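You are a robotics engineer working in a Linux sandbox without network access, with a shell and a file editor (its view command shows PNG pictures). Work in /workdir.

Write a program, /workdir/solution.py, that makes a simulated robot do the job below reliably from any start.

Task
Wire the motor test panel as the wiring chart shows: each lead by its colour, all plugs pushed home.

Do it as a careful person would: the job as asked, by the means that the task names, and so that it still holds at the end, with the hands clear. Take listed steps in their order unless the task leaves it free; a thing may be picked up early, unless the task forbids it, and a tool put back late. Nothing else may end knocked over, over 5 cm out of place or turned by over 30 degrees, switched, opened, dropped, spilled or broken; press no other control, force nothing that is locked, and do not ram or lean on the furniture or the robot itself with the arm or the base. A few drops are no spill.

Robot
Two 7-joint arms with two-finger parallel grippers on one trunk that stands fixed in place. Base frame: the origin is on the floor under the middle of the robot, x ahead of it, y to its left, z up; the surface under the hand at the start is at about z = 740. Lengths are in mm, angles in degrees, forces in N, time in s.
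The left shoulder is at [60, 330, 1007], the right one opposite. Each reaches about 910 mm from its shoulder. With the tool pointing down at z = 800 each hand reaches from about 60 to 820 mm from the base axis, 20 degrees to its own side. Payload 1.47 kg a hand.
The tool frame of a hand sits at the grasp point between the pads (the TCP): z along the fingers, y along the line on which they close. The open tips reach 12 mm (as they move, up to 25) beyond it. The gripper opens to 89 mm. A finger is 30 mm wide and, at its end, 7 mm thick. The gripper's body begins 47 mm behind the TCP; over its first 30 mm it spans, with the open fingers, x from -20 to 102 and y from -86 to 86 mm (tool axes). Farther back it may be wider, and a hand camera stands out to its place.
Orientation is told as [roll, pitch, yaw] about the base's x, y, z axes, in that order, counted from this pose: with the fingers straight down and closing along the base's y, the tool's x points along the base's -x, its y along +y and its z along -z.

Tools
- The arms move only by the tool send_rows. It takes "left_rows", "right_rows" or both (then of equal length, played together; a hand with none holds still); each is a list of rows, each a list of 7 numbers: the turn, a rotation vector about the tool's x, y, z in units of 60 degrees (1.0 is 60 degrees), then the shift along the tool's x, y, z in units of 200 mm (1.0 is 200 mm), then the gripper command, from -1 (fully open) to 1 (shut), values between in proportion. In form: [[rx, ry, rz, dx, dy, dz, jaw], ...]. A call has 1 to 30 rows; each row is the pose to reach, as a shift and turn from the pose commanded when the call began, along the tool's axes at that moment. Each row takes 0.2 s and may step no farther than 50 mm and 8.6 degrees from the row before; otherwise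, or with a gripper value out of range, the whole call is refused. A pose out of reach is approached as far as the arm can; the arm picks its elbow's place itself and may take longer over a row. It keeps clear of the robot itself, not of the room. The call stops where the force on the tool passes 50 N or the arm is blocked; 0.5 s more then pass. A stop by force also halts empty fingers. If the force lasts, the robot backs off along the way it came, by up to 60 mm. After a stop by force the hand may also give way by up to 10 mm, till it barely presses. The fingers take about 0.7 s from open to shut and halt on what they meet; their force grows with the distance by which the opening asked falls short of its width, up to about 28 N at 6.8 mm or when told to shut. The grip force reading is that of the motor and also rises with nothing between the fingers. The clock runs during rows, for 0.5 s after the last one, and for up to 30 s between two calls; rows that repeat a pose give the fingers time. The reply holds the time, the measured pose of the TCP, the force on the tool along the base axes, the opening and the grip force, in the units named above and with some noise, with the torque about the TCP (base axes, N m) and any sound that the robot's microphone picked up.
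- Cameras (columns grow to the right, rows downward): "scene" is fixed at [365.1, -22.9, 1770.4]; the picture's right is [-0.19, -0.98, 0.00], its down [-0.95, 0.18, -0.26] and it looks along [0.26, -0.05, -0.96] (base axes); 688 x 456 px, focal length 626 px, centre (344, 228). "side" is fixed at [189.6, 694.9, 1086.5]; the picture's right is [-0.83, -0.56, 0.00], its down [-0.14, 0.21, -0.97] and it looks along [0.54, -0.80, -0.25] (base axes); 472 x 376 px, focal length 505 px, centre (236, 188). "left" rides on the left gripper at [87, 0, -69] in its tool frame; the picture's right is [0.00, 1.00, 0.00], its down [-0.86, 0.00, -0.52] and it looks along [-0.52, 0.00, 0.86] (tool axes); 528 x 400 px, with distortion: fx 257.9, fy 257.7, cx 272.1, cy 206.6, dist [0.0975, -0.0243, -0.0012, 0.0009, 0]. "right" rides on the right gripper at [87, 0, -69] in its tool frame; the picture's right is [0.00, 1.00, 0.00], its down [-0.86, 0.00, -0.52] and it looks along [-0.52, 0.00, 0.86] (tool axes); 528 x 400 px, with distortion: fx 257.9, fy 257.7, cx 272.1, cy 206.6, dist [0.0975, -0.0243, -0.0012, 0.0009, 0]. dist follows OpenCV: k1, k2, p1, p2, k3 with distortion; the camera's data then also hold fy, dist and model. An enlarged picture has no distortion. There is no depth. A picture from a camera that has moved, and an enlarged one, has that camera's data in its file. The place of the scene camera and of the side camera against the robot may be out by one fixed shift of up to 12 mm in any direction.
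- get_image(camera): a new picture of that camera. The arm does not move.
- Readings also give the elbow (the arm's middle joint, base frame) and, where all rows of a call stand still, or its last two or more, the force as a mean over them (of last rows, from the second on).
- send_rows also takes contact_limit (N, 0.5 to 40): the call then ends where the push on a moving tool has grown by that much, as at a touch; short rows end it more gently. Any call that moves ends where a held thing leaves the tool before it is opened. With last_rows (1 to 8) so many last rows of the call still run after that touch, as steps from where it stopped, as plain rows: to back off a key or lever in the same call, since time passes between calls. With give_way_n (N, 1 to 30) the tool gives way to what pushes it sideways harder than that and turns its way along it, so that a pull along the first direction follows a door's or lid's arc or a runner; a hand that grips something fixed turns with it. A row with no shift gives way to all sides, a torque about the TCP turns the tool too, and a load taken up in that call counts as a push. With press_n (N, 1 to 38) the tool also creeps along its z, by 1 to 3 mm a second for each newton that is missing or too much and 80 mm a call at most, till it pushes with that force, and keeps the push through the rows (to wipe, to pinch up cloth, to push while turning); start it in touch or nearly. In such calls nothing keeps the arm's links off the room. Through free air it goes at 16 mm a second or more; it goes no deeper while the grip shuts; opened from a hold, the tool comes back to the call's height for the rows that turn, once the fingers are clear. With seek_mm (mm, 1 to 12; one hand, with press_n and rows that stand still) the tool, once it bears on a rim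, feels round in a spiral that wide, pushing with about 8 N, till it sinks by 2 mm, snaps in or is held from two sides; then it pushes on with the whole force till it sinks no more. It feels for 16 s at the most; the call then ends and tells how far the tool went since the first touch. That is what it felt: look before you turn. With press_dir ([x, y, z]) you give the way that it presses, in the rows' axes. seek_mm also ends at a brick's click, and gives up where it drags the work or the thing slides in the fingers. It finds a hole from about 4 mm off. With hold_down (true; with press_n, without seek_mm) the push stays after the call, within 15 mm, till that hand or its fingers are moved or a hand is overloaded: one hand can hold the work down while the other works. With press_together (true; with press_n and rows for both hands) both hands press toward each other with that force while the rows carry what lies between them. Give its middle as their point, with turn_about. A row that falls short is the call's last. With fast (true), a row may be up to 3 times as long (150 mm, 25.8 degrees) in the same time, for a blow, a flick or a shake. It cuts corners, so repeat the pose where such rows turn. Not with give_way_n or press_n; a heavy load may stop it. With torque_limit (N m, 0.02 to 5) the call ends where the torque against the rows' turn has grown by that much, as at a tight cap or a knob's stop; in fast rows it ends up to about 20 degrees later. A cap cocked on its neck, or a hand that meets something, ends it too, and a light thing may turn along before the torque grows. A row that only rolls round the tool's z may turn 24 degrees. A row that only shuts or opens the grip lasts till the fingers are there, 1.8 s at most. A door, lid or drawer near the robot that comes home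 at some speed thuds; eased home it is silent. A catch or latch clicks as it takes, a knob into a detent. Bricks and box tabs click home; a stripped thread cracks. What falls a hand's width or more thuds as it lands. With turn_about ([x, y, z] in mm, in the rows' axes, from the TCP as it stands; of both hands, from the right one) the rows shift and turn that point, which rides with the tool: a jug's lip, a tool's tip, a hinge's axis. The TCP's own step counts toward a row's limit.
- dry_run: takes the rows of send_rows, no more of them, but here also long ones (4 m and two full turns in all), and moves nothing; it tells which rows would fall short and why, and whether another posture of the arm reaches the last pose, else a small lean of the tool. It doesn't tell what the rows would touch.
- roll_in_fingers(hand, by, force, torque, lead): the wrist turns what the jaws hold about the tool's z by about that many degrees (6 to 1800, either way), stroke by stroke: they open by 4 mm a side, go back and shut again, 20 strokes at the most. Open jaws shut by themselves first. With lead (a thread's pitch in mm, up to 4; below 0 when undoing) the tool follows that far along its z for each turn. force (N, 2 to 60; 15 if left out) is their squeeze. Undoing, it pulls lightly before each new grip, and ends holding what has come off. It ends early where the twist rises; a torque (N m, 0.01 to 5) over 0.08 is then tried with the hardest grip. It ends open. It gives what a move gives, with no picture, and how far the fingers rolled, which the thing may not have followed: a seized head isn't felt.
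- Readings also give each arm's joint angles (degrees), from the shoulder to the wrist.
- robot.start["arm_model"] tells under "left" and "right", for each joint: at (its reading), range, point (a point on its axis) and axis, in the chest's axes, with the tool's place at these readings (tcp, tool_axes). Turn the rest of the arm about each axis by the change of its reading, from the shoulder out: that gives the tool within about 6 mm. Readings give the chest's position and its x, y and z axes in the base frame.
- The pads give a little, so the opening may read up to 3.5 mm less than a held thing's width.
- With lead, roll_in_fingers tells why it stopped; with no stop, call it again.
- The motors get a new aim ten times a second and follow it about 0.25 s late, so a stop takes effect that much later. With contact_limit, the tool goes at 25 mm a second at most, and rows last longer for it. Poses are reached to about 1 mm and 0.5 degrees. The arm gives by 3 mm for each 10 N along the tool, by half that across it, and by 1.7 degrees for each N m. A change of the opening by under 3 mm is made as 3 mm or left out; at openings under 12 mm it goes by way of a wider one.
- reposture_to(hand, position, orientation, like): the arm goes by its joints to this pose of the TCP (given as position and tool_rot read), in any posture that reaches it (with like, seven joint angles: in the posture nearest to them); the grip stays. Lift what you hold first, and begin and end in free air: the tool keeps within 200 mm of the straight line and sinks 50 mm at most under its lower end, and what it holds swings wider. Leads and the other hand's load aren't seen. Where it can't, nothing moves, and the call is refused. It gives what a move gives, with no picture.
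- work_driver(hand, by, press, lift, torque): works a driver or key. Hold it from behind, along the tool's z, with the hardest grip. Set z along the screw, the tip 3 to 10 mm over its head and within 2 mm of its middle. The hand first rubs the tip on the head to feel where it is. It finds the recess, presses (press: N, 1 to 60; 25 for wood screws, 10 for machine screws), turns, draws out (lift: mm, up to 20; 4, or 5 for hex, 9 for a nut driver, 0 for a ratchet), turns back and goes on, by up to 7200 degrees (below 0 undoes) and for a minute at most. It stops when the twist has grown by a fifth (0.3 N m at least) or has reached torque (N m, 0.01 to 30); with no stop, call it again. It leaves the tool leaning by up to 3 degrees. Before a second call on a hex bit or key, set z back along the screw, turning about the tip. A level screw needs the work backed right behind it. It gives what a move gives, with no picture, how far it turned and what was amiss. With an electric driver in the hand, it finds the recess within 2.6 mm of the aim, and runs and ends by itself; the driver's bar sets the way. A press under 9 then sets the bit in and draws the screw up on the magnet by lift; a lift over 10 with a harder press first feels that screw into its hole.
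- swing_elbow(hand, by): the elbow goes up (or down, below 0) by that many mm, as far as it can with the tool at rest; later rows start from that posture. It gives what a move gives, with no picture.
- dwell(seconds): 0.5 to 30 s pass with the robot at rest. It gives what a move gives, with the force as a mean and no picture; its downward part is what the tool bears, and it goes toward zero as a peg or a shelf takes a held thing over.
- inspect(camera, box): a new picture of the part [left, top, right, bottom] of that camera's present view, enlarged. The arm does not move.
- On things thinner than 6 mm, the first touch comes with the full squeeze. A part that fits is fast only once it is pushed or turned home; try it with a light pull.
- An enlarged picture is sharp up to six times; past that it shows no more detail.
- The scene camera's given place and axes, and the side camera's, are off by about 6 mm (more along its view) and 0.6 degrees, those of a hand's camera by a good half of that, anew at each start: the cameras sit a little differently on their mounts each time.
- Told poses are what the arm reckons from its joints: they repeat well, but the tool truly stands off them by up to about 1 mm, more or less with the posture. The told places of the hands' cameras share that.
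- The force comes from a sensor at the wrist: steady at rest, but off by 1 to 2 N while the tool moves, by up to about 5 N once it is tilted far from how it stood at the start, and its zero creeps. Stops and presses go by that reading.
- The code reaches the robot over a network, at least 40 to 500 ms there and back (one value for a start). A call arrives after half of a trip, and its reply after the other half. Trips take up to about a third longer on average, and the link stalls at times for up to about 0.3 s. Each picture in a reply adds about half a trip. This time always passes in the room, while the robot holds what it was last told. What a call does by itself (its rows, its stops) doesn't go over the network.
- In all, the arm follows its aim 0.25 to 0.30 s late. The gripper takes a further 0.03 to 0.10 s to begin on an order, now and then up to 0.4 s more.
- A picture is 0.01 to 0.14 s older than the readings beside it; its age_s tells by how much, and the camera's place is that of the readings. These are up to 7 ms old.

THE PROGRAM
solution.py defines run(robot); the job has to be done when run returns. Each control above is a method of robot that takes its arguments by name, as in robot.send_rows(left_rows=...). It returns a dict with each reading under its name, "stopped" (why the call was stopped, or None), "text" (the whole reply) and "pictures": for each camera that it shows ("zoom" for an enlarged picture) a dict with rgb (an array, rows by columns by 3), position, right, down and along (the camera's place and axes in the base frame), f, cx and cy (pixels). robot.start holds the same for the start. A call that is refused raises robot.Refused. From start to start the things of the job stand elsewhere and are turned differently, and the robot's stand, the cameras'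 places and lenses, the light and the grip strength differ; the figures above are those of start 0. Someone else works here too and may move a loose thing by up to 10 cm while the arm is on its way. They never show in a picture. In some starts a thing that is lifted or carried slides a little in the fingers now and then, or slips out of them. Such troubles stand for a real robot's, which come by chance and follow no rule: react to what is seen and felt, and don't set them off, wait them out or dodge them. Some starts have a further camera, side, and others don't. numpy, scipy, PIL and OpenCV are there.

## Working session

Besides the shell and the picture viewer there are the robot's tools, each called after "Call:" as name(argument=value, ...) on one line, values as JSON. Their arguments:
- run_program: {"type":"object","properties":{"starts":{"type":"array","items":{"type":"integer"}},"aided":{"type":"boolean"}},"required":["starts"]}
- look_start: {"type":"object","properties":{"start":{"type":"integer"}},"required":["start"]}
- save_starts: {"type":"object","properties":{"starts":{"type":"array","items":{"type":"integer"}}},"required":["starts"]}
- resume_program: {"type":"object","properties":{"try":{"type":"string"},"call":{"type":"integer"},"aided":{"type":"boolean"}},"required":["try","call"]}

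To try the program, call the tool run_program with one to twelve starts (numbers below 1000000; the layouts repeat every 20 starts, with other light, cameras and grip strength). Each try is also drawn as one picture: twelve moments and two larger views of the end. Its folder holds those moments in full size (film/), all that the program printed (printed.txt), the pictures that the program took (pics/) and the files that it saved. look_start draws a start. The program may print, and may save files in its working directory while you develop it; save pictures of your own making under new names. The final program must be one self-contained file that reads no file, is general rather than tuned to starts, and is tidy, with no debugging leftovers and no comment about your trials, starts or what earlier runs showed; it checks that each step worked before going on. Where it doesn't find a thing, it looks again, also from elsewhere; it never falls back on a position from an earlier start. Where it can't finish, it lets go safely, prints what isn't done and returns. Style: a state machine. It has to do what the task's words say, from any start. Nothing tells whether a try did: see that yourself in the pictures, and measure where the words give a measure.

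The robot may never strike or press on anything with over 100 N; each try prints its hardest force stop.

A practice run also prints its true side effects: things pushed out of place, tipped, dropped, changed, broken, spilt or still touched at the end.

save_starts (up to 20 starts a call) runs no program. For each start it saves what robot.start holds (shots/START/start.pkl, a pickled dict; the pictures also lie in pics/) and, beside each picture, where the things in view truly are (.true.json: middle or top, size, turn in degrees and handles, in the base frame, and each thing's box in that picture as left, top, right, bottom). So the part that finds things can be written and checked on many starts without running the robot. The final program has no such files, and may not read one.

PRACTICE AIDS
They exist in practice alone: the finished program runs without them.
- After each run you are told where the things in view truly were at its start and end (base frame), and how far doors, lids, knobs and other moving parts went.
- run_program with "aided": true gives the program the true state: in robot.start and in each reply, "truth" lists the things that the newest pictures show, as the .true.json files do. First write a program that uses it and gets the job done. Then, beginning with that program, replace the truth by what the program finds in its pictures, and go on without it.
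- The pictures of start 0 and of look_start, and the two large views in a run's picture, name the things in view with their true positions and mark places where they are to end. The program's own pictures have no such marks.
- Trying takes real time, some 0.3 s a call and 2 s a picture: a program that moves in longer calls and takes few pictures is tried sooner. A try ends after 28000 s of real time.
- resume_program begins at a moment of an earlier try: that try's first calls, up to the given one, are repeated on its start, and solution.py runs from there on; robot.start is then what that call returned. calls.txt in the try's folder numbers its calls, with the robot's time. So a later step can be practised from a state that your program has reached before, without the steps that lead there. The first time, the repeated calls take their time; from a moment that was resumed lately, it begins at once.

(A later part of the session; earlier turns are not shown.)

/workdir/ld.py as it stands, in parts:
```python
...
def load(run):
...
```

```bash
cd /workdir && cat src/h_job.py src/dev.py
```

```text
# ---------------------------------------------------------------- the job

class State(Enum):
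    SURVEY = auto()
    CHOOSE = auto()
    FIND = auto()
    PLAN = auto()
    TAKE = auto()
    LAY = auto()
    REGRASP = auto()
    CARRY = auto()
    ENTER = auto()
    PUSH = auto()
    SEAT = auto()
    PULL = auto()
    RELEASE = auto()
    LET_GO = auto()
    CHECK = auto()
    FINISH = auto()
    DONE = auto()


LOOKOUTS = [(-100, -250), (-100, 250), (-190, 0), (70, -330), (70, 330), (-10, 0),
            (-200, -380), (-200, 380)]
PROBES = [(0, 0), (2.6, 0), (-2.6, 0), (1.3, 2), (-1.3, -2), (-1.3, 2), (1.3, -2), (5.2, 0),
          (-5.2, 0), (3.9, 2), (-3.9, -2), (3.9, -2), (-3.9, 2)]
PLUG_SEEN = 0.55
SHOULDER = BODY_END - PIN_END + 0.7  # the pads' height on a plug that is home


def note(*words):  # DEV
    print(*words)  # DEV


class Job:
    """The state machine: each state is a method that gives the next state."""

    def __init__(self, robot):
        self.link = Link(robot)
        self.arms = [Arm(self.link, "left"), Arm(self.link, "right")]
        self.arms[0].other, self.arms[1].other = self.arms[::-1]
        self.eyes = {arm: Eye(arm) for arm in self.arms}
        self.panel = self.room = None
        self.filled = set()  # the sockets with a plug in them
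        self.whereabouts = {}  # colour: where a loose plug of it was last seen or expected
        self.rounds = dict.fromkeys(WIRING, 0)  # how often each lead was put off
        self.colour = self.arm = self.course = self.hold = None
        self.overviews, self.plugs = [], []
        self.tries, self.pulls = 0, 0
        self.misses = []  # the places and grasps that failed on the present lead
        self.hole = self.idle_force = self.body_grip = None

    def run(self, state=State.SURVEY):
        while state is not State.DONE:
            dev_state(self, state)  # DEV
            state = getattr(self, state.name.lower())()

    # Helpers

    @property
    def socket(self):
        return self.course.target.socket

    def settle_on(self, panel):
        self.panel, self.room = panel, Room(panel, self.filled)
        for arm in self.arms:
            arm.chain.wall = panel.to_base([0, RIGHT_WALL, 0])[1]

    def use(self, arm):
        """Let one arm work while the other stands aside."""
        arm.other.park(self.room)
        self.arm = arm
        return self.eyes[arm]

    def open_sockets(self, colour):
        return [name for name in WIRING[colour] if name not in self.filled]

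    def anchor(self):
        """Where the cord of the present lead is held by its other plug, if that is in."""
        for name in WIRING[self.colour]:
            if name in self.filled:
                return self.panel.socket(name) + UP * (PLUG_END - PIN_END)
        return None

    def look_over(self, spot):
        """A wide view of the bench about a spot, or None."""
        for arm in self.arms if spot[1] > 0 else self.arms[::-1]:
            eye = self.use(arm)
            if arm.look_at(self.room, spot, 345, slants=(0, 12, 25)):
                if arm.gap < 80:
                    arm.set_gap(FULL_GAP)
                return eye.overview()
        return None

    def flat(self, plug):
        """Whether a plug lies level on the bench."""
        ends = plug.at([PIN_END, BODY_END])[:, 2] - self.panel.bench - BODY_R
        return np.abs(ends).max() < 2.6 and abs(plug.axis[2]) < 0.09

    def by_panel(self, plug):
        return self.room.distance(plug.at([0, MIDDLE, PLUG_END])).min() < 10

    def look_twice(self, guess, baseline):
        """Two enlarged pictures of a plug, with a side step between them."""
        arm, eye = self.arm, self.eyes[self.arm]
        views = [eye.shoot(guess.surround(24))]
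        p, R = arm.pose
        steps = np.outer([1, -1], unit(np.cross(guess.axis, UP))) * baseline + UP * 12
        q, reached = arm.chain.solve(p + steps, R, [arm.joints] * 2, 6)
        hand = np.vstack([body_balls(arm.gap), finger_balls(arm.gap)])
        clear = np.minimum(self.room.ball_room(p + steps, np.array([R, R]), hand),
                           arm.arm_room(self.room, q)) * reached
        if clear.max() > 10:
            arm.shift(steps[clear.argmax()], contact_limit=5)
            views.append(eye.shoot(guess.surround(24)))
        return views, steps[clear.argmax()] * (len(views) - 1)

    def examine(self, guess):
        """A closer look at a spotted plug from where the arm stands."""
        guess = rest_on_panel(guess, self.panel)
        view = self.eyes[self.arm].shoot(guess.surround(22))
        if not self.by_panel(guess):
            return fit_lying(guess, [view], 3, 3, 1)
        plug = fit_lying(guess, [view], 3, 14, 6)
        if plug.score < PLUG_SEEN - 0.15:
            return plug
        views, step = self.look_twice(plug, 70)
        self.arm.shift(-step)
        return fit_lying(plug, views, 2, 16, 11)

    def loose_plugs(self, view):
        """The loose plugs of the present colour in a wide view."""
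        plugs, wanted = [], len(self.open_sockets(self.colour))
        for guess in spot_plugs(view, self.colour, self.panel.bench + BODY_R, 6):
            if len(plugs) == wanted or guess.score < 0.35:
                break
            plug = self.examine(guess)
            note(f"   spot {guess.score:.2f} fit {plug.score:.2f}", dev_plug(self, plug))  # DEV
            if plug.score > PLUG_SEEN and \
                    all(np.linalg.norm(plug.middle - other.middle) > 8 for other in plugs):
                plugs.append(plug)
        return plugs

    def untried(self, plug, grasps):
        """Those grasps that haven't failed yet on a plug where it lies."""
        failed = [grasp for at, grasp in self.misses if np.linalg.norm(at - plug.middle) < 12]
        return [grasp for grasp in grasps
                if not any(grasp.leaning == other.leaning and grasp.station == other.station
                           for other in failed)]

    def holding(self):
        return 9.5 < self.arm.gap < 14.5

    def grip(self, grasp, plug):
        """Go down on a plug from just above it, grip it and lift it; True if it is held."""
        arm = self.arm
        p, R = grasp.pose(plug)
        touched = not arm.move(p - UP * (3 if grasp.leaning else 0), R, step=1.2,
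                               contact_limit=3, rest=0)
        short = arm.pose[0][2] - p[2]
        note(f"   down: touched {touched} short {short:.1f} off {arm.pose[0] - p}")  # DEV
        if short > (2.2 if grasp.leaning else 5):
            return False
        if touched and grasp.leaning:
            plug = Plug(plug.colour, plug.tip + UP * (short + 1.0), plug.axis)
        if touched:
            arm.shift(UP * 0.8)
        arm.set_gap(0)
        self.hold = Hold.of(plug, *arm.pose)
        self.hold.tip[1] = self.hold.axis[1] = 0
        note("   gap", arm.gap)  # DEV
        return 10.3 < arm.gap < (12.9 if grasp.leaning else 14) \
            and arm.shift(UP * LIFT, step=5, contact_limit=7) and self.holding() \
            and self.see_hold()

    def see_hold(self):
        """Measure how the plug sits in the hand; False if it isn't seen there."""
        p, R = self.arm.pose
        guess = self.hold.plug(self.colour, p, R)
        view = self.eyes[self.arm].shoot(guess.surround(14))
        along, side = guess.axis, R[:, 1]
        across = np.cross(along, side)
        plug = fit_plug(guess, [view], [3 * along, side, 0.15 * across], [0.3 * side, across], 13)
        free = fit_plug(guess, [view], [5 * along, side, 3 * across], [9 * side, across], 13)
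        h = Hold.of(free, p, R); note(f"   hold {plug.score:.2f} moved {(plug.tip - guess.tip) @ np.array([along, side, across]).T} free {free.score:.2f} {(free.tip - guess.tip) @ np.array([along, side, across]).T} a{np.degrees(np.arctan2(h.axis[0], h.axis[2])):.0f}", dev_plug(self, plug))  # DEV
        if free.score > plug.score + 0.08:
            plug = free
        if plug.score > 0.35:
            self.hold = Hold.of(plug, p, R)
        return plug.score > 0.35

    def tip(self):
        p, R = self.arm.pose
        return p + R @ self.hold.tip

    def put_tip(self, target):
        for _ in range(3):
            self.arm.shift(target - self.tip(), step=4)
            if np.linalg.norm(target - self.tip()) < 0.45:
                break

    def travel(self, way):
        """Carry along a way, feeling for snags; after one, go back to its start."""
        arm = self.arm
        for k in range(1, len(way.places), 4):
            part = way.part(slice(k, k + 4))
            arm.line_up(part.places, part.axes, part.postures[-1])
            free = arm.trace(part.places, part.axes, contact_limit=7)
            if not self.holding():
                note("   lost it", k, self.link.last["stopped"], arm.gap)  # DEV
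                return False
            if not free or np.linalg.norm(arm.pose[0] - part.places[-1]) > 10:
                note("   travel stopped", k, self.link.last["stopped"], arm.force, arm.pose[0] - part.places[-1])  # DEV
                for back in range(k, 0, -4):
                    part = way.part(np.arange(back - 1, max(back - 5, -1), -1))
                    if not arm.trace(part.places, part.axes, contact_limit=10):
                        break
                return False
        return True

    def pressing(self):
        """The force on the hand since it last stood free."""
        return self.arm.force - self.idle_force

    def unload(self):
        """Ease off till the hand hardly presses any more."""
        for _ in range(6):
            force = self.pressing()
            if np.linalg.norm(force) < 3:
                break
            self.arm.shift(force * [0.3, 0.3, 0.5], step=6)

    def aim(self):
        """Measure plug and socket from one place, and stand the plug upright over the hole."""
        arm = self.arm
        empty = [name for name in SOCKETS if name not in self.filled
                 and np.linalg.norm(SOCKETS[name] - SOCKETS[self.socket]) < 125]
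        frame = np.array([self.panel.socket(name) for name in empty])[:, None] \
            + 16 * level(np.arange(0.0, 360.0, 90.0))
        self.hole, count = sight_socket(self.eyes[arm].shoot(frame), self.panel, self.socket, empty)
        note(f"   hole from {count}: {self.hole - self.panel.socket(self.socket)}")  # DEV
        R = self.hold.turned(arm.pose[1], -UP)
        arm.move(self.hole + UP * 10 - R @ self.hold.tip, R, step=8)

    def feel_collar(self):
        """Find the height of the socket's top by touching its collar beside the hole."""
        arm = self.arm
        for side in np.outer([4.5, -4.5], arm.pose[1][:, 1]):
            arm.shift(self.hole + side + UP * 7 - self.tip(), step=4)
            touched = not arm.shift(-UP * 11, step=1.1, contact_limit=2.5)
            height = self.tip()[2] - self.hole[2]
            note(f"   collar: touched {touched} at {height:.1f} abs {self.tip()[2]:.1f} F {arm.force}")  # DEV
            arm.shift(UP * (3 - min(height, 0)))
            if touched and abs(height) < 2:
                self.hole[2] += height
                return

    def stir(self, radius):
        """Sweep the pin round just over the collar, to push cords off it."""
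        arm = self.arm
        self.put_tip(self.hole + UP * 1.0)
        p, R = arm.pose
        steps = np.arange(1, 28)
        ways = level(heading_of(R[:, 1]) + 30.0 * steps)
        radii = np.interp(steps, [0, 1, 14], [0, 3, radius])
        balls = np.vstack([finger_balls(HELD_GAP), body_balls(HELD_GAP), self.hold.balls()[1:]])
        for _ in range(12):
            places = p + ways * radii[:, None]
            radii[self.room.ball_room(places, np.tile(R, (27, 1, 1)), balls) < 1.5] *= 0.85
        free = arm.trace([*places, p], [R] * 28, contact_limit=5)
        note(f"   stir free {free} radii {radii[-12:].min():.0f}..{radii.max():.0f}")  # DEV

    # States

    def survey(self):
        """Find the panel, and with it how the hand cameras sit."""
        self.settle_on(find_panel([View(p) for p in self.link.last["pictures"].values()])[0])
        sightings = []
        corners = self.panel.to_base([[x, y, 0] for x in (-70, 70) for y in (-135, 135)])
        for arm in self.arms:
            eye = self.use(arm)
            for distance, headings, slants in ((310, (60, 90, 120), (0, 10, 25)),
                                               (225, (150, 180, 210), (50, 40)),
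                                               (270, (-120, -90, -60), (0, 10, 25)),
                                               (270, (0, 30, -30), (-25, -15))):
                if arm.look_at(self.room, self.panel.origin, distance,
                               arm.sign * np.array(headings), slants):
                    view = eye.shoot(corners)
                    sightings.append((view, find_collars(view, self.panel, SOCKETS, 20)))
        panel, mounts, misfit = adjust(self.panel, [s for s in sightings if len(s[1]) > 3])
        note("   panel", panel.pose, mounts, round(misfit, 2), [len(s[1]) for s in sightings])  # DEV
        self.settle_on(panel)
        for arm in self.arms:
            arm.mount = mounts[arm.side]
        for spot in LOOKOUTS[:2]:
            view = self.look_over(self.panel.to_base([*spot, BENCH_TOP]))
            for colour in WIRING if view else ():
                for plug in spot_plugs(view, colour, self.panel.bench + BODY_R, 1):
                    if plug.score > getattr(self.whereabouts.get(colour), "score", 0.45):
                        self.whereabouts[colour] = plug
        return State.CHOOSE

    def choose(self):
        """Take up the next plug: the present lead's other one, or a new lead's first."""
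        colours = [c for c in WIRING if self.open_sockets(c) and self.rounds[c] < 2]
        if not colours:
            return State.CHECK
        self.colour = min(colours, key=lambda c: (self.rounds[c], len(self.open_sockets(c))))
        self.tries, self.misses = 0, []
        return State.FIND

    def find(self):
        """Look for the lead's loose plugs, first where one was last seen."""
        self.tries += 1
        spots = [self.panel.to_base([x, y, BENCH_TOP]) for x, y in LOOKOUTS]
        if self.colour in self.whereabouts:
            last = self.whereabouts[self.colour].at(PLUG_END)
            spots.sort(key=lambda spot: np.linalg.norm(spot - last))
            spots.insert(0, np.array([*last[:2], self.panel.bench]))
        self.overviews = []
        for spot in spots if self.tries <= 7 else ():
            view = self.look_over(spot)
            self.overviews += [view] if view else []
            self.plugs = self.loose_plugs(view) if view else []
            if self.plugs:
                return State.PLAN
        self.rounds[self.colour] += 1
        return State.CHOOSE

    def plan(self):
        """Choose a plug, an arm and a grasp: straight to a socket, or to a better place."""
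        clutter, anchor = clutter_map(self.overviews), self.anchor()
        targets = [Target(name, cost=12) for name in self.open_sockets(self.colour)]
< truncated lines 334-336 >
...  best = None
        for target in targets:
            for plug in self.plugs:
                if not best or best.way.cost > target.cost + 2:
                    grasps = self.untried(plug, LEANING) if self.flat(plug) else []
                    best = cheapest([best, plan_insertion(self.arms, self.room, plug, target, grasps)])
        for target in targets:
            for plug in self.plugs:
                if not best or best.way.cost > target.cost + 6.5:
                    plan = plan_laying(self.arms, self.room, plug, target, anchor, clutter,
                                       self.untried(plug, FROM_ABOVE))
                    if plan:
                        plan.way.cost += 2
                    best = cheapest([best, plan])
        if not best:
            return State.FIND
        self.course, self.whereabouts[self.colour] = best, best.plug
        c = best; note("   plan", c.arm.side, c.grasp, f"cost {c.way.cost:.1f} ({c.target.cost:.1f})", c.plug.middle, round(heading_of(c.plug.axis)), "->", c.place and (c.place.middle, round(heading_of(c.place.axis)), bool(c.regrasp)), c.target.socket, c.target.landing and (c.target.landing.middle, round(heading_of(c.target.landing.axis))))  # DEV
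        return State.TAKE

    def take(self):
        """Go over the plug, look again, go down on it, grip it and lift it."""
        course = self.course
        arm, grasp, way = course.arm, course.grasp, course.way
        self.use(arm)
        arm.set_gap(grasp.gap)
        _, route = arm.route(self.room, way.postures[:1], np.zeros(1))
        if not route or not arm.follow(route, way.places[0], way.axes[0]):
            note("   no route")  # DEV
            arm.park(self.room)
            return State.FIND
        views, _ = self.look_twice(course.plug, 30)
        plug = fit_lying(course.plug, views, 3, 8, 5)
        note(f"   refit {plug.score:.2f} moved {plug.middle - course.plug.middle} flat {self.flat(plug)}", dev_plug(self, plug))  # DEV
        if plug.score < PLUG_SEEN - 0.1:
            return State.FIND
        if self.flat(plug):
            plug = plug.levelled()
        if np.linalg.norm(plug.tip - course.plug.tip) > 15 or not grasp.fits(self.room, plug) \
                or (grasp.leaning and not self.flat(plug)):
            self.tries += 1
            self.plugs = [plug]
            return State.PLAN if self.tries <= 7 else State.FIND
        p, R = grasp.pose(plug)
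        arm.move(p + UP * 25, R)
        if arm.move(p + UP * 7, R, contact_limit=4, step=4, rest=0) and self.grip(grasp, plug):
            return State.LAY if course.place else State.CARRY
        self.misses.append((plug.middle, grasp))
        return State.LET_GO

    def lay(self):
        """Lay the held plug at the chosen place, with its cord trailing."""
        arm, course = self.arm, self.course
        if not self.travel(course.way):
            self.misses.append((course.plug.middle, course.grasp))
            return State.LET_GO
        p, R = laying_pose(course.grasp, self.hold, course.place)
        if arm.move(p + UP * 7, R, step=5, contact_limit=5, rest=0):
            arm.move(p - UP * 3, R, step=1.5, contact_limit=2.5, rest=0)
        self.whereabouts[self.colour] = course.place
        short = arm.pose[0][2] - p[2]
        note(f"   laid: short {short:.1f}")  # DEV
        if course.regrasp and short < 4 and self.holding():
            return State.REGRASP
        return State.LET_GO

    def regrasp(self):
        """With the plug loose between the fingers, swing over to the leaning grasp."""
        arm, grasp = self.arm, self.course.regrasp
        plug = self.hold.plug(self.colour, *arm.pose).levelled()
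        arm.set_gap(CAGE_GAP)
        p, R = grasp.pose(plug)
        free = arm.trace(*swing_poses(*arm.pose, p + UP * 1.5, R), contact_limit=4)
        if not free:
            arm.shift(UP * 4)
            free = arm.trace(*swing_poses(*arm.pose, p + UP * 5, R), contact_limit=5)
        seen = fit_plug(plug, [self.eyes[arm].shoot(plug.surround(16))],
                        [5 * plug.axis, 2 * R[:, 1]], [8 * UP], 13)
        note(f"   swung: free {free} {seen.score:.2f} moved {(seen.tip - plug.tip) @ np.array([plug.axis, R[:, 1]]).T}", dev_plug(self, seen))  # DEV
        if not free or seen.score < 0.35:
            return State.LET_GO
        plug.tip = plug.tip + plug.axis * ((seen.middle - plug.middle) @ plug.axis)
        arm.shift((grasp.pose(plug)[0] - arm.pose[0]) * [1, 1, 0] + UP, step=3, contact_limit=4)
        if self.grip(grasp, plug):
            return State.CARRY
        self.misses.append((plug.middle, grasp))
        return State.LET_GO

    def carry(self):
        """Swing the held plug upright and bring it over its socket."""
        arm, target = self.arm, self.course.target
        way = best_carry(arm, self.room, self.hold, *arm.pose, arm.joints[None], np.zeros(1),
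                         target.goals(self.room, self.hold))
        note("   carry", way and f"cost {way.cost:.1f} to heading {heading_of(way.axes[-1][:, 1]) + 90:.0f} top {way.places[:, 2].max():.0f}")  # DEV
        if not way or not self.travel(way):
            return State.LET_GO
        self.whereabouts[self.colour] = target.landing or self.course.plug
        self.pulls = 0
        return State.ENTER

    def enter(self):
        """Feel the pin into the hole: where aimed, else at points round about."""
        arm = self.arm
        if not self.see_hold():
            return State.LET_GO
        self.aim()
        self.feel_collar()
        self.stir(11 + 9 * self.pulls)
        out, side = unit(arm.pose[1][:, 0] * [1, 1, 0]), arm.pose[1][:, 1]
        for a, b in PROBES:
            self.put_tip(self.hole + a * out + b * side + UP * 2)
            self.idle_force = arm.force
            arm.shift(-UP * 5, step=1.25, contact_limit=4)
            for _ in range(5):
                force = self.pressing()
                note(f"   probe {a} {b}: at {self.tip() - self.hole} F {force}")  # DEV
                if self.hole[2] - self.tip()[2] > 4.6:
                    return State.PUSH
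                if force[2] > 7:
                    break
                arm.shift([*0.3 * force[:2], -np.clip((8.5 - force[2]) * 0.7, 1, 3)], step=4)
            self.eyes[arm].shoot(self.hole + 14 * np.vstack([np.eye(3), -np.eye(3)]))  # DEV
            self.unload()
            arm.shift(UP * (self.hole[2] + 2 - self.tip()[2]))
            if not self.holding():
                break
        return State.LET_GO

    def push(self):
        """Push the plug most of the way in, yielding sideways so that the pin doesn't jam."""
        self.link.heard = ""
        for _ in range(25):
            force, depth = self.pressing(), self.hole[2] - self.tip()[2]
            if force[2] > 19 or depth > 11.5:
                break
            self.arm.shift([*0.35 * force[:2], -3])
        note(f"   push {depth:.1f} F {force} {self.link.heard}")  # DEV
        self.unload()
        return State.SEAT

    def seat(self):
        """Take the plug by its neck and press on its shoulder, then see that it stays down."""
        arm = self.arm
        self.body_grip = arm.pose[0] - self.tip() * UP

        def height():
            p, R = arm.pose
            return (p + R @ FRONT_CORNER)[2] - self.hole[2] - SHOULDER

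        p, R = arm.pose
        arm.set_gap(RELEASE_GAP)
        arm.shift(self.tip() + UP * (BODY_END + 5) - R @ FRONT_CORNER - p, step=5)
        for _ in range(3):
            self.idle_force = arm.force
            arm.set_gap(0)
            note(f"   neck gap {arm.gap} at {height():.1f}")  # DEV
            if arm.gap < 10:
                break
            arm.set_gap(RELEASE_GAP)
            arm.shift(UP * 4)
        for _ in range(30):
            force = self.pressing()
            if force[2] > (25 if height() < 1.2 else 37) or height() < -4:
                break
            arm.shift([*0.35 * force[:2], -3.5 if force[2] < 22 else -2.5], step=2)
        pressed = height()
        self.unload()
        proud = height()
        note(f"   seat: pressed {pressed:.1f} F {force} eased {proud:.1f} {self.link.heard} gap {arm.gap}")  # DEV
        if proud > 1.8 and self.pulls < 3:
            self.eyes[arm].shoot(self.hole + 22 * np.vstack([np.eye(3), -np.eye(3)]))  # DEV
            self.body_grip = self.body_grip + UP * (self.hole[2] - PIN_END + proud)
            return State.PULL
        return State.RELEASE

    def pull(self):
        """Draw a plug that won't stay home out again, to clear its socket once more."""
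        arm = self.arm
        self.pulls += 1
        arm.set_gap(RELEASE_GAP)
        arm.move(self.body_grip, step=4, contact_limit=5)
        self.idle_force = arm.force
        arm.set_gap(0)
        for _ in range(30):
            force = self.pressing()
            note(f"   pull {self.tip()[2] - self.hole[2]:.1f} F {force} gap {arm.gap}")  # DEV
            if self.tip()[2] > self.hole[2] + 12 or not self.holding():
                break
            arm.shift([*0.35 * force[:2], 3.5])
        if not self.holding():
            return State.RELEASE
        arm.shift(self.hole + UP * HOVER - self.tip(), step=5, contact_limit=5)
        return State.ENTER

    def release(self):
        """Let go of the plug and draw back."""
        arm = self.arm
        arm.set_gap(RELEASE_GAP)
        back = -arm.pose[1][:, 2]
        free = arm.shift(25 * back, step=5, contact_limit=4)
        guess = Plug(self.colour, self.hole - UP * PIN_END, -UP)
        self.eyes[arm].shoot(guess.surround(20))  # DEV
        free = free and arm.shift(45 * back + 75 * UP, step=5, contact_limit=4)
        note(f"   released free {free}", dev_plug(self, guess))  # DEV
        self.link.robot.get_image(camera="scene")  # DEV
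        self.filled.add(self.socket)
        self.settle_on(self.panel)
        return State.CHOOSE

    def let_go(self):
        """Set down whatever the hand holds, open it and draw back."""
        arm = self.arm
        if self.holding():
            arm.shift(-UP * max(self.tip()[2] - self.panel.bench - 3, 1), step=4, contact_limit=2.5)
            self.whereabouts[self.colour] = self.hold.plug(self.colour, *arm.pose)
        arm.set_gap(OPEN_GAP)
        arm.shift(-30 * arm.pose[1][:, 2] + 15 * UP, contact_limit=8)
        arm.shift(60 * UP, contact_limit=8)
        return State.FIND

    def check(self):
        return State.FINISH

    def finish(self):
        """Take the hands clear and say what isn't done."""
        for arm in self.arms:
            arm.park(self.room)
        for colour in WIRING:
            for name in self.open_sockets(colour):
                print(f"Not done: the {colour} lead is not plugged into {name}.")
        return State.DONE


def run(robot):
    return dev_run(robot)  # DEV
    Job(robot).run()




# ======== DEV ========
import pickle as _pk, time as _tm
np.set_printoptions(precision=1, suppress=True, linewidth=200)
class Spy:
    """Logs calls, keeps pictures (as jpg-free png are in pics/) with readings and truth."""
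    def __init__(s, robot):
        s._r=robot; s.start=dict(robot.start); s.Refused=robot.Refused; s.last=robot.start; s.n=0; s.shots=[]; s.tag=''; s.log=open('log.txt','w'); s.t0=_tm.time(); s.truth=None
    def __getattr__(s, name):
        def f(**k):
            try: r=getattr(s._r,name)(**k)
            except s._r.Refused as e:
                s.log.write(f'   REFUSED {name} {e}\n'); s.log.flush(); print('   REFUSED',name,str(e)[:200]); raise
            s.n+=1
            if 'truth' in r: s.truth=r['truth']
            if name in('inspect','get_image'):
                pic=dict(list(r['pictures'].values())[0]); rgb=pic.pop('rgb')
                pic['png']=cv2.imencode('.jpg',rgb[:,:,::-1],[1,97])[1].tobytes()
                pic.update(n=s.n,tag=s.tag,cam=k['camera'],read={a:b for a,b in s.last.items() if a not in('pictures','truth','text','arm_model')},truth=r.get('truth'),extra=dict(SPY_EXTRA))
                with open('shots.pk','ab') as o: _pk.dump(pic,o)
                s.log.write(f'{s.n} {name} {k} [{s.tag}]\n')
                if name=='get_image' and 'left_position' not in r: r={**s.last,**r}
            else:
                s.last=r
                h=k.get('hand') or ('left' if 'left_rows' in k else 'right')
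                ex=[x[:110] for x in r['text'].split('\n') if not x.startswith(('left_','right_','time','chest','left joints','right joints'))]
                o={a:b for a,b in k.items() if a not in('left_rows','right_rows','hand','position','orientation','like')}
                lk=' like_err %.0f'%np.abs(np.array(k['like'])-r[h+'_joint angles']).max() if 'like' in k else ''
                s.log.write(f"{s.n} t={r['time']} {name[:4]} {h[0]} {r[h+'_position']} {r[h+'_tool_rot']} F{np.array(r.get(h+'_mean force',r[h+'_ft_force']))} g{r[h+'_finger_gap']} q{np.round(r[h+'_joint angles']).astype(int)} el{np.round(r[h+'_elbow']).astype(int)}{lk} {o or ''} {ex or ''}\n")
            s.log.flush()
            return r
        return f
SPY_EXTRA={}

def dev_plug(job,p):
    T=job.link.robot.truth
    s=f'at {p.at(26.5)} h{heading_of(p.axis):.0f} p{np.degrees(np.arcsin(p.axis[2])):.0f}'
    T=[t for t in T or [] if t['name']==p.colour+' plug']
    if not T: return s
    t=min(T,key=lambda t:np.linalg.norm(p.at(26.5)-t['centre']))
    return s+f" err {p.at(26.5)-t['centre']} tilt {t.get('tilt')}"


class _P(_pk.Pickler):
    def persistent_id(s,o):
        if isinstance(o,type) and globals().get(o.__name__) is o and o.__module__==Job.__module__: return o.__name__
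        if isinstance(o,Spy): return 'SPY'
        if isinstance(o,np.ndarray) and o.dtype==np.uint8 and o.ndim==3: return 'PIC'
class _U(_pk.Unpickler):
    def persistent_load(s,n): return s.spy if n=='SPY' else None if n=='PIC' else globals()[n]
def dev_state(job,state):
    import io
    spy=job.link.robot; spy.tag=state.name
    print(f"-- {job.link.last['time']:.0f}s #{spy.n} {state.name} {job.colour} [{_tm.time()-spy.t0:.0f}]",flush=True)
    b=io.BytesIO(); _P(b).dump(job)
    with open('states.pk','ab') as o: _pk.dump((spy.n,state.name,b.getvalue()),o)
    if spy.n>DEV_LIMIT: raise SystemExit('too many calls')
def dev_states(run):
    out=[]
    with open(f'/workdir/runs/{run}/states.pk','rb') as f:
        while True:
            try: out.append(_pk.load(f))
            except EOFError: return out
def dev_load(blob,spy):
    import io
    u=_U(io.BytesIO(blob)); u.spy=spy; job=u.load(); job.overviews=[]; return job
DEV_LIMIT=2500
def dev_run(robot):
    spy=Spy(robot)
    try:
        if 'arm_model' in robot.start: return Job(spy).run()
        run,n,name=open('/workdir/resume.txt').read().split()
        blob=[b for k,s,b in dev_states(run) if k==int(n) and s==name][0]
        job=dev_load(blob,spy); spy.n=int(n); spy.last=job.link.last
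        job.run(State[name])
    except SystemExit as e: print(e)
```

```bash
cd /workdir && cat p1.py p2.py common.py sh.py ld.py; sed -n 330,338p src/h_job.py; python3 -c "
import pickle;s=pickle.load(open('shots/0/start.pkl','rb'));print(s['arm_model']['left']['range'],s['arm_model']['right']['range'])"; ls runs
```

```text
exec(open('common.py').read())
import json
class FakeRobot: pass
def setup(k):
    st=pickle.load(open(f'shots/{k}/start.pkl','rb')); r=FakeRobot(); r.start=st; link=Link(r)
    L,Rr=Arm(link,'left'),Arm(link,'right'); L.other,Rr.other=Rr,L
    panel=find_panel([View(p) for p in st['pictures'].values()])[0]
    panel=Panel(round((panel.pose[0]-540)/50)*50+540,round((panel.pose[1]-20)/50)*50+20,785,0)
    T={}
    for f in glob.glob(f'shots/{k}/pics/*.true.json'):
        j=json.load(open(f)); j=j if isinstance(j,list) else j.get('things',j)
        for t in j:
            if t['name'].endswith('plug'): T[tuple(t['centre'])]=t
    return [L,Rr],panel,list(T.values())
if __name__=='__main__':
  for k in map(int,sys.argv[1:]):
    arms,panel,T=setup(k); print('start',k,panel.pose); filled=[]
    for c,socks in WIRING.items():
        for t,so in zip([t for t in T if t['name'].startswith(c)],socks):
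            room=Room(panel,filled); a=level(t['yaw']-90); plug=Plug(c,np.array(t['centre'])+a*26.5,a)
            t0=time.time(); pl=plan_insertion(arms,room,plug,so); t1=time.time()
            s=f'  {c:6} {so:10} {plug.middle[:2].round()} h{heading_of(a):.0f}: '
            if pl: s+=f'{pl.arm.side} a{pl.grasp.angle} c{pl.way.cost:.1f} ->h{heading_of(pl.way.axes[-1][:,1])+90:.0f} zmax {pl.way.places[:,2].max():.0f}'
            s+=f' ({t1-t0:.1f}s)'
            if not pl or pl.way.cost>6:
                pl=plan_laying(arms,room,plug,so,None,lambda g:np.zeros(g.shape[:-1]),[Grasp(90,MIDDLE,f) for f in(False,True)])
                s+=' LAY '+(f'{pl.arm.side} c{pl.way.cost:.1f} at {pl.place.middle[:2].round()} h{heading_of(pl.place.axis):.0f}' if pl else 'NONE')+f' ({time.time()-t1:.1f}s)'
            print(s,flush=True); filled.append(so)
exec(open('p1.py').read().split("if __name__")[0])
for k in map(int,sys.argv[1:]):
    arms,panel,T=setup(k); print('start',k,panel.pose); filled=[]
    for a in arms: a.chain.wall=panel.to_base([0,RIGHT_WALL,0])[1]
    cl=lambda g:np.zeros(g.shape[:-1])
    for c,socks in WIRING.items():
        room=Room(panel,filled); plugs=[]
        for t in [t for t in T if t['name'].startswith(c)][:2]:
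            a=level(t['yaw']-90); plugs.append(Plug(c,np.array(t['centre'])+a*26.5,a))
        if not plugs: continue
        t0=time.time(); tg=hoist_targets(arms,room,plugs[0],cl); t1=time.time()
        s=f'  {c:6} {plugs[0].middle[:2].round()} h{heading_of(plugs[0].axis):.0f}: '+' '.join(f'{t.socket}/{heading_of(t.landing.axis):.0f}/{t.cost:.1f}' for t in tg[:2])+f' ({t1-t0:.1f}s) '
        pl=cheapest(plan_insertion(arms,room,p,t,LEANING) for p in plugs for t in tg[:2]); t2=time.time()
        if pl: s+=f'{pl.arm.side} a{pl.grasp.angle} c{pl.way.cost-pl.target.cost:.1f} ->h{heading_of(pl.way.axes[-1][:,1])+90:.0f}'
        s+=f' ({t2-t1:.1f}s)'
        if not pl or pl.way.cost-pl.target.cost>6:
            pl=plan_laying(arms,room,plugs[0],tg[0],None,cl,FROM_ABOVE)
            s+=' LAY '+(f'{pl.arm.side} c{pl.way.cost-pl.target.cost:.1f} at {pl.place.middle[:2].round()} h{heading_of(pl.place.axis):.0f} pivot {bool(pl.regrasp)}' if pl else 'NONE')+f' ({time.time()-t2:.1f}s)'
        print(s,flush=True); filled+=socks
import sys,pickle,time,glob; sys.path.insert(0,'/workdir')
from ld import *; from mont import mont
import os
PARTS=[f for f in sorted(glob.glob('/workdir/src/[a-w]_*.py'))]
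exec(''.join(open(f).read() for f in PARTS))
np.set_printoptions(precision=2,suppress=True,linewidth=200)
def calviews(run,tags):
    pose,m,_=pickle.load(open('/workdir/cal.pk','rb'))[run]; out=[]
    for s in load(run):
        if s['tag'] in tags:
            v=View(s,m[s['cam']]); v.side=s['cam']; v.s=s; h=v.side
            v.tool=(np.array(s['read'][h+'_position']),Rotation.from_euler('xyz',s['read'][h+'_tool_rot'],degrees=True).as_matrix()@HAND_DOWN); v.gap=s['read'][h+'_finger_gap']
            out.append(v)
    return Panel(*pose),out
RUNS=sorted(r.split('/')[-1] for r in glob.glob('/workdir/runs/01[01]_*'))

import re
def runcal(run):
    t=[l for l in open(f'/workdir/runs/{run}/printed.txt') if l.startswith('   panel')][0]
    a=re.findall(r'array\(\[(.*?)\]\)',t)
    return Panel(*map(float,re.search(r'\[(.*?)\]',t)[1].split())),{s:np.array([float(x) for x in m.split(',')]) for s,m in zip(('left','right'),a)}
def stitch(four,M):
    size=np.array([1056,800]); focal=2.08*258; centre=2*np.array([271.6,206.1]); canvas=np.zeros((800,1056,3),np.uint8)
    for s in four:
        view=View(s,M[s['cam']]); scale=focal/view.focal[0]
        cv2.warpAffine(view.rgb,np.column_stack([np.eye(2)*scale,centre-scale*view.centre]),canvas.shape[1::-1],canvas,borderMode=cv2.BORDER_TRANSPARENT)
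    view.rgb,view.focal,view.centre=canvas,np.full(2,focal),centre; view.n=four[0]['n']; view.side=four[0]['cam']
    return view
import sys; from ld import *; from mont import mont
def show(run,ns,cols=4,scale=0.7):
    S={s['n']:s for s in load(run)}; ims=[]
    for n in ns:
        n=min(S,key=lambda k:(abs(k-n),k)); im=S[n]['rgb'][:,:,::-1].copy(); cv2.putText(im,f"{run[4:]} {n} {S[n]['tag']}",(5,18),0,0.6,(255,0,255),2); ims.append(im)
    return ims
if __name__=='__main__':
    ims=[]
    for a in sys.argv[3:]:
        r,ns=a.split(':'); ims+=show(r,[int(x) for x in ns.split(',')])
    mont('v/m.png',ims,int(sys.argv[1]),float(sys.argv[2]))
import pickle,cv2,numpy as np
def load(run):
    out=[]
    with open(f'/workdir/runs/{run}/shots.pk','rb') as f:
        while True:
            try: p=pickle.load(f)
            except EOFError: break
            p['rgb']=np.ascontiguousarray(cv2.imdecode(np.frombuffer(p.pop('png'),np.uint8),1)[:,:,::-1]); out.append(p)
    return out
    def plan(self):
        """Choose a plug, an arm and a grasp: straight to a socket, or to a better place."""
        clutter, anchor = clutter_map(self.overviews), self.anchor()
        targets = [Target(name, cost=12) for name in self.open_sockets(self.colour)]
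        if anchor is None:
            targets = hoist_targets(self.arms, self.room, self.plugs[0], clutter)[:3] + targets
        best = None
        for target in targets:
            for plug in self.plugs:
[[-175.0, 175.0], [-116.0, 118.0], [-175.0, 175.0], [-3.0, 181.0], [-175.0, 175.0], [-95.0, 178.0], [-175.0, 175.0]] [[-175.0, 175.0], [-116.0, 118.0], [-175.0, 175.0], [-3.0, 181.0], [-175.0, 175.0], [-95.0, 178.0], [-175.0, 175.0]]
002_start0
003_start0
004_start0
005_start0
006_start0
007_start0
008_start0
009_start0
010_start0
010_start8
011_start1
011_start13
011_start17
011_start19
011_start23
011_start44
011_start7
011_start9
012_start8
013_start0
013_start1
013_start7
013_start9
014_start7
015_start1
016_start0
016_start1
016_start12
016_start2
016_start7
016_start9
```

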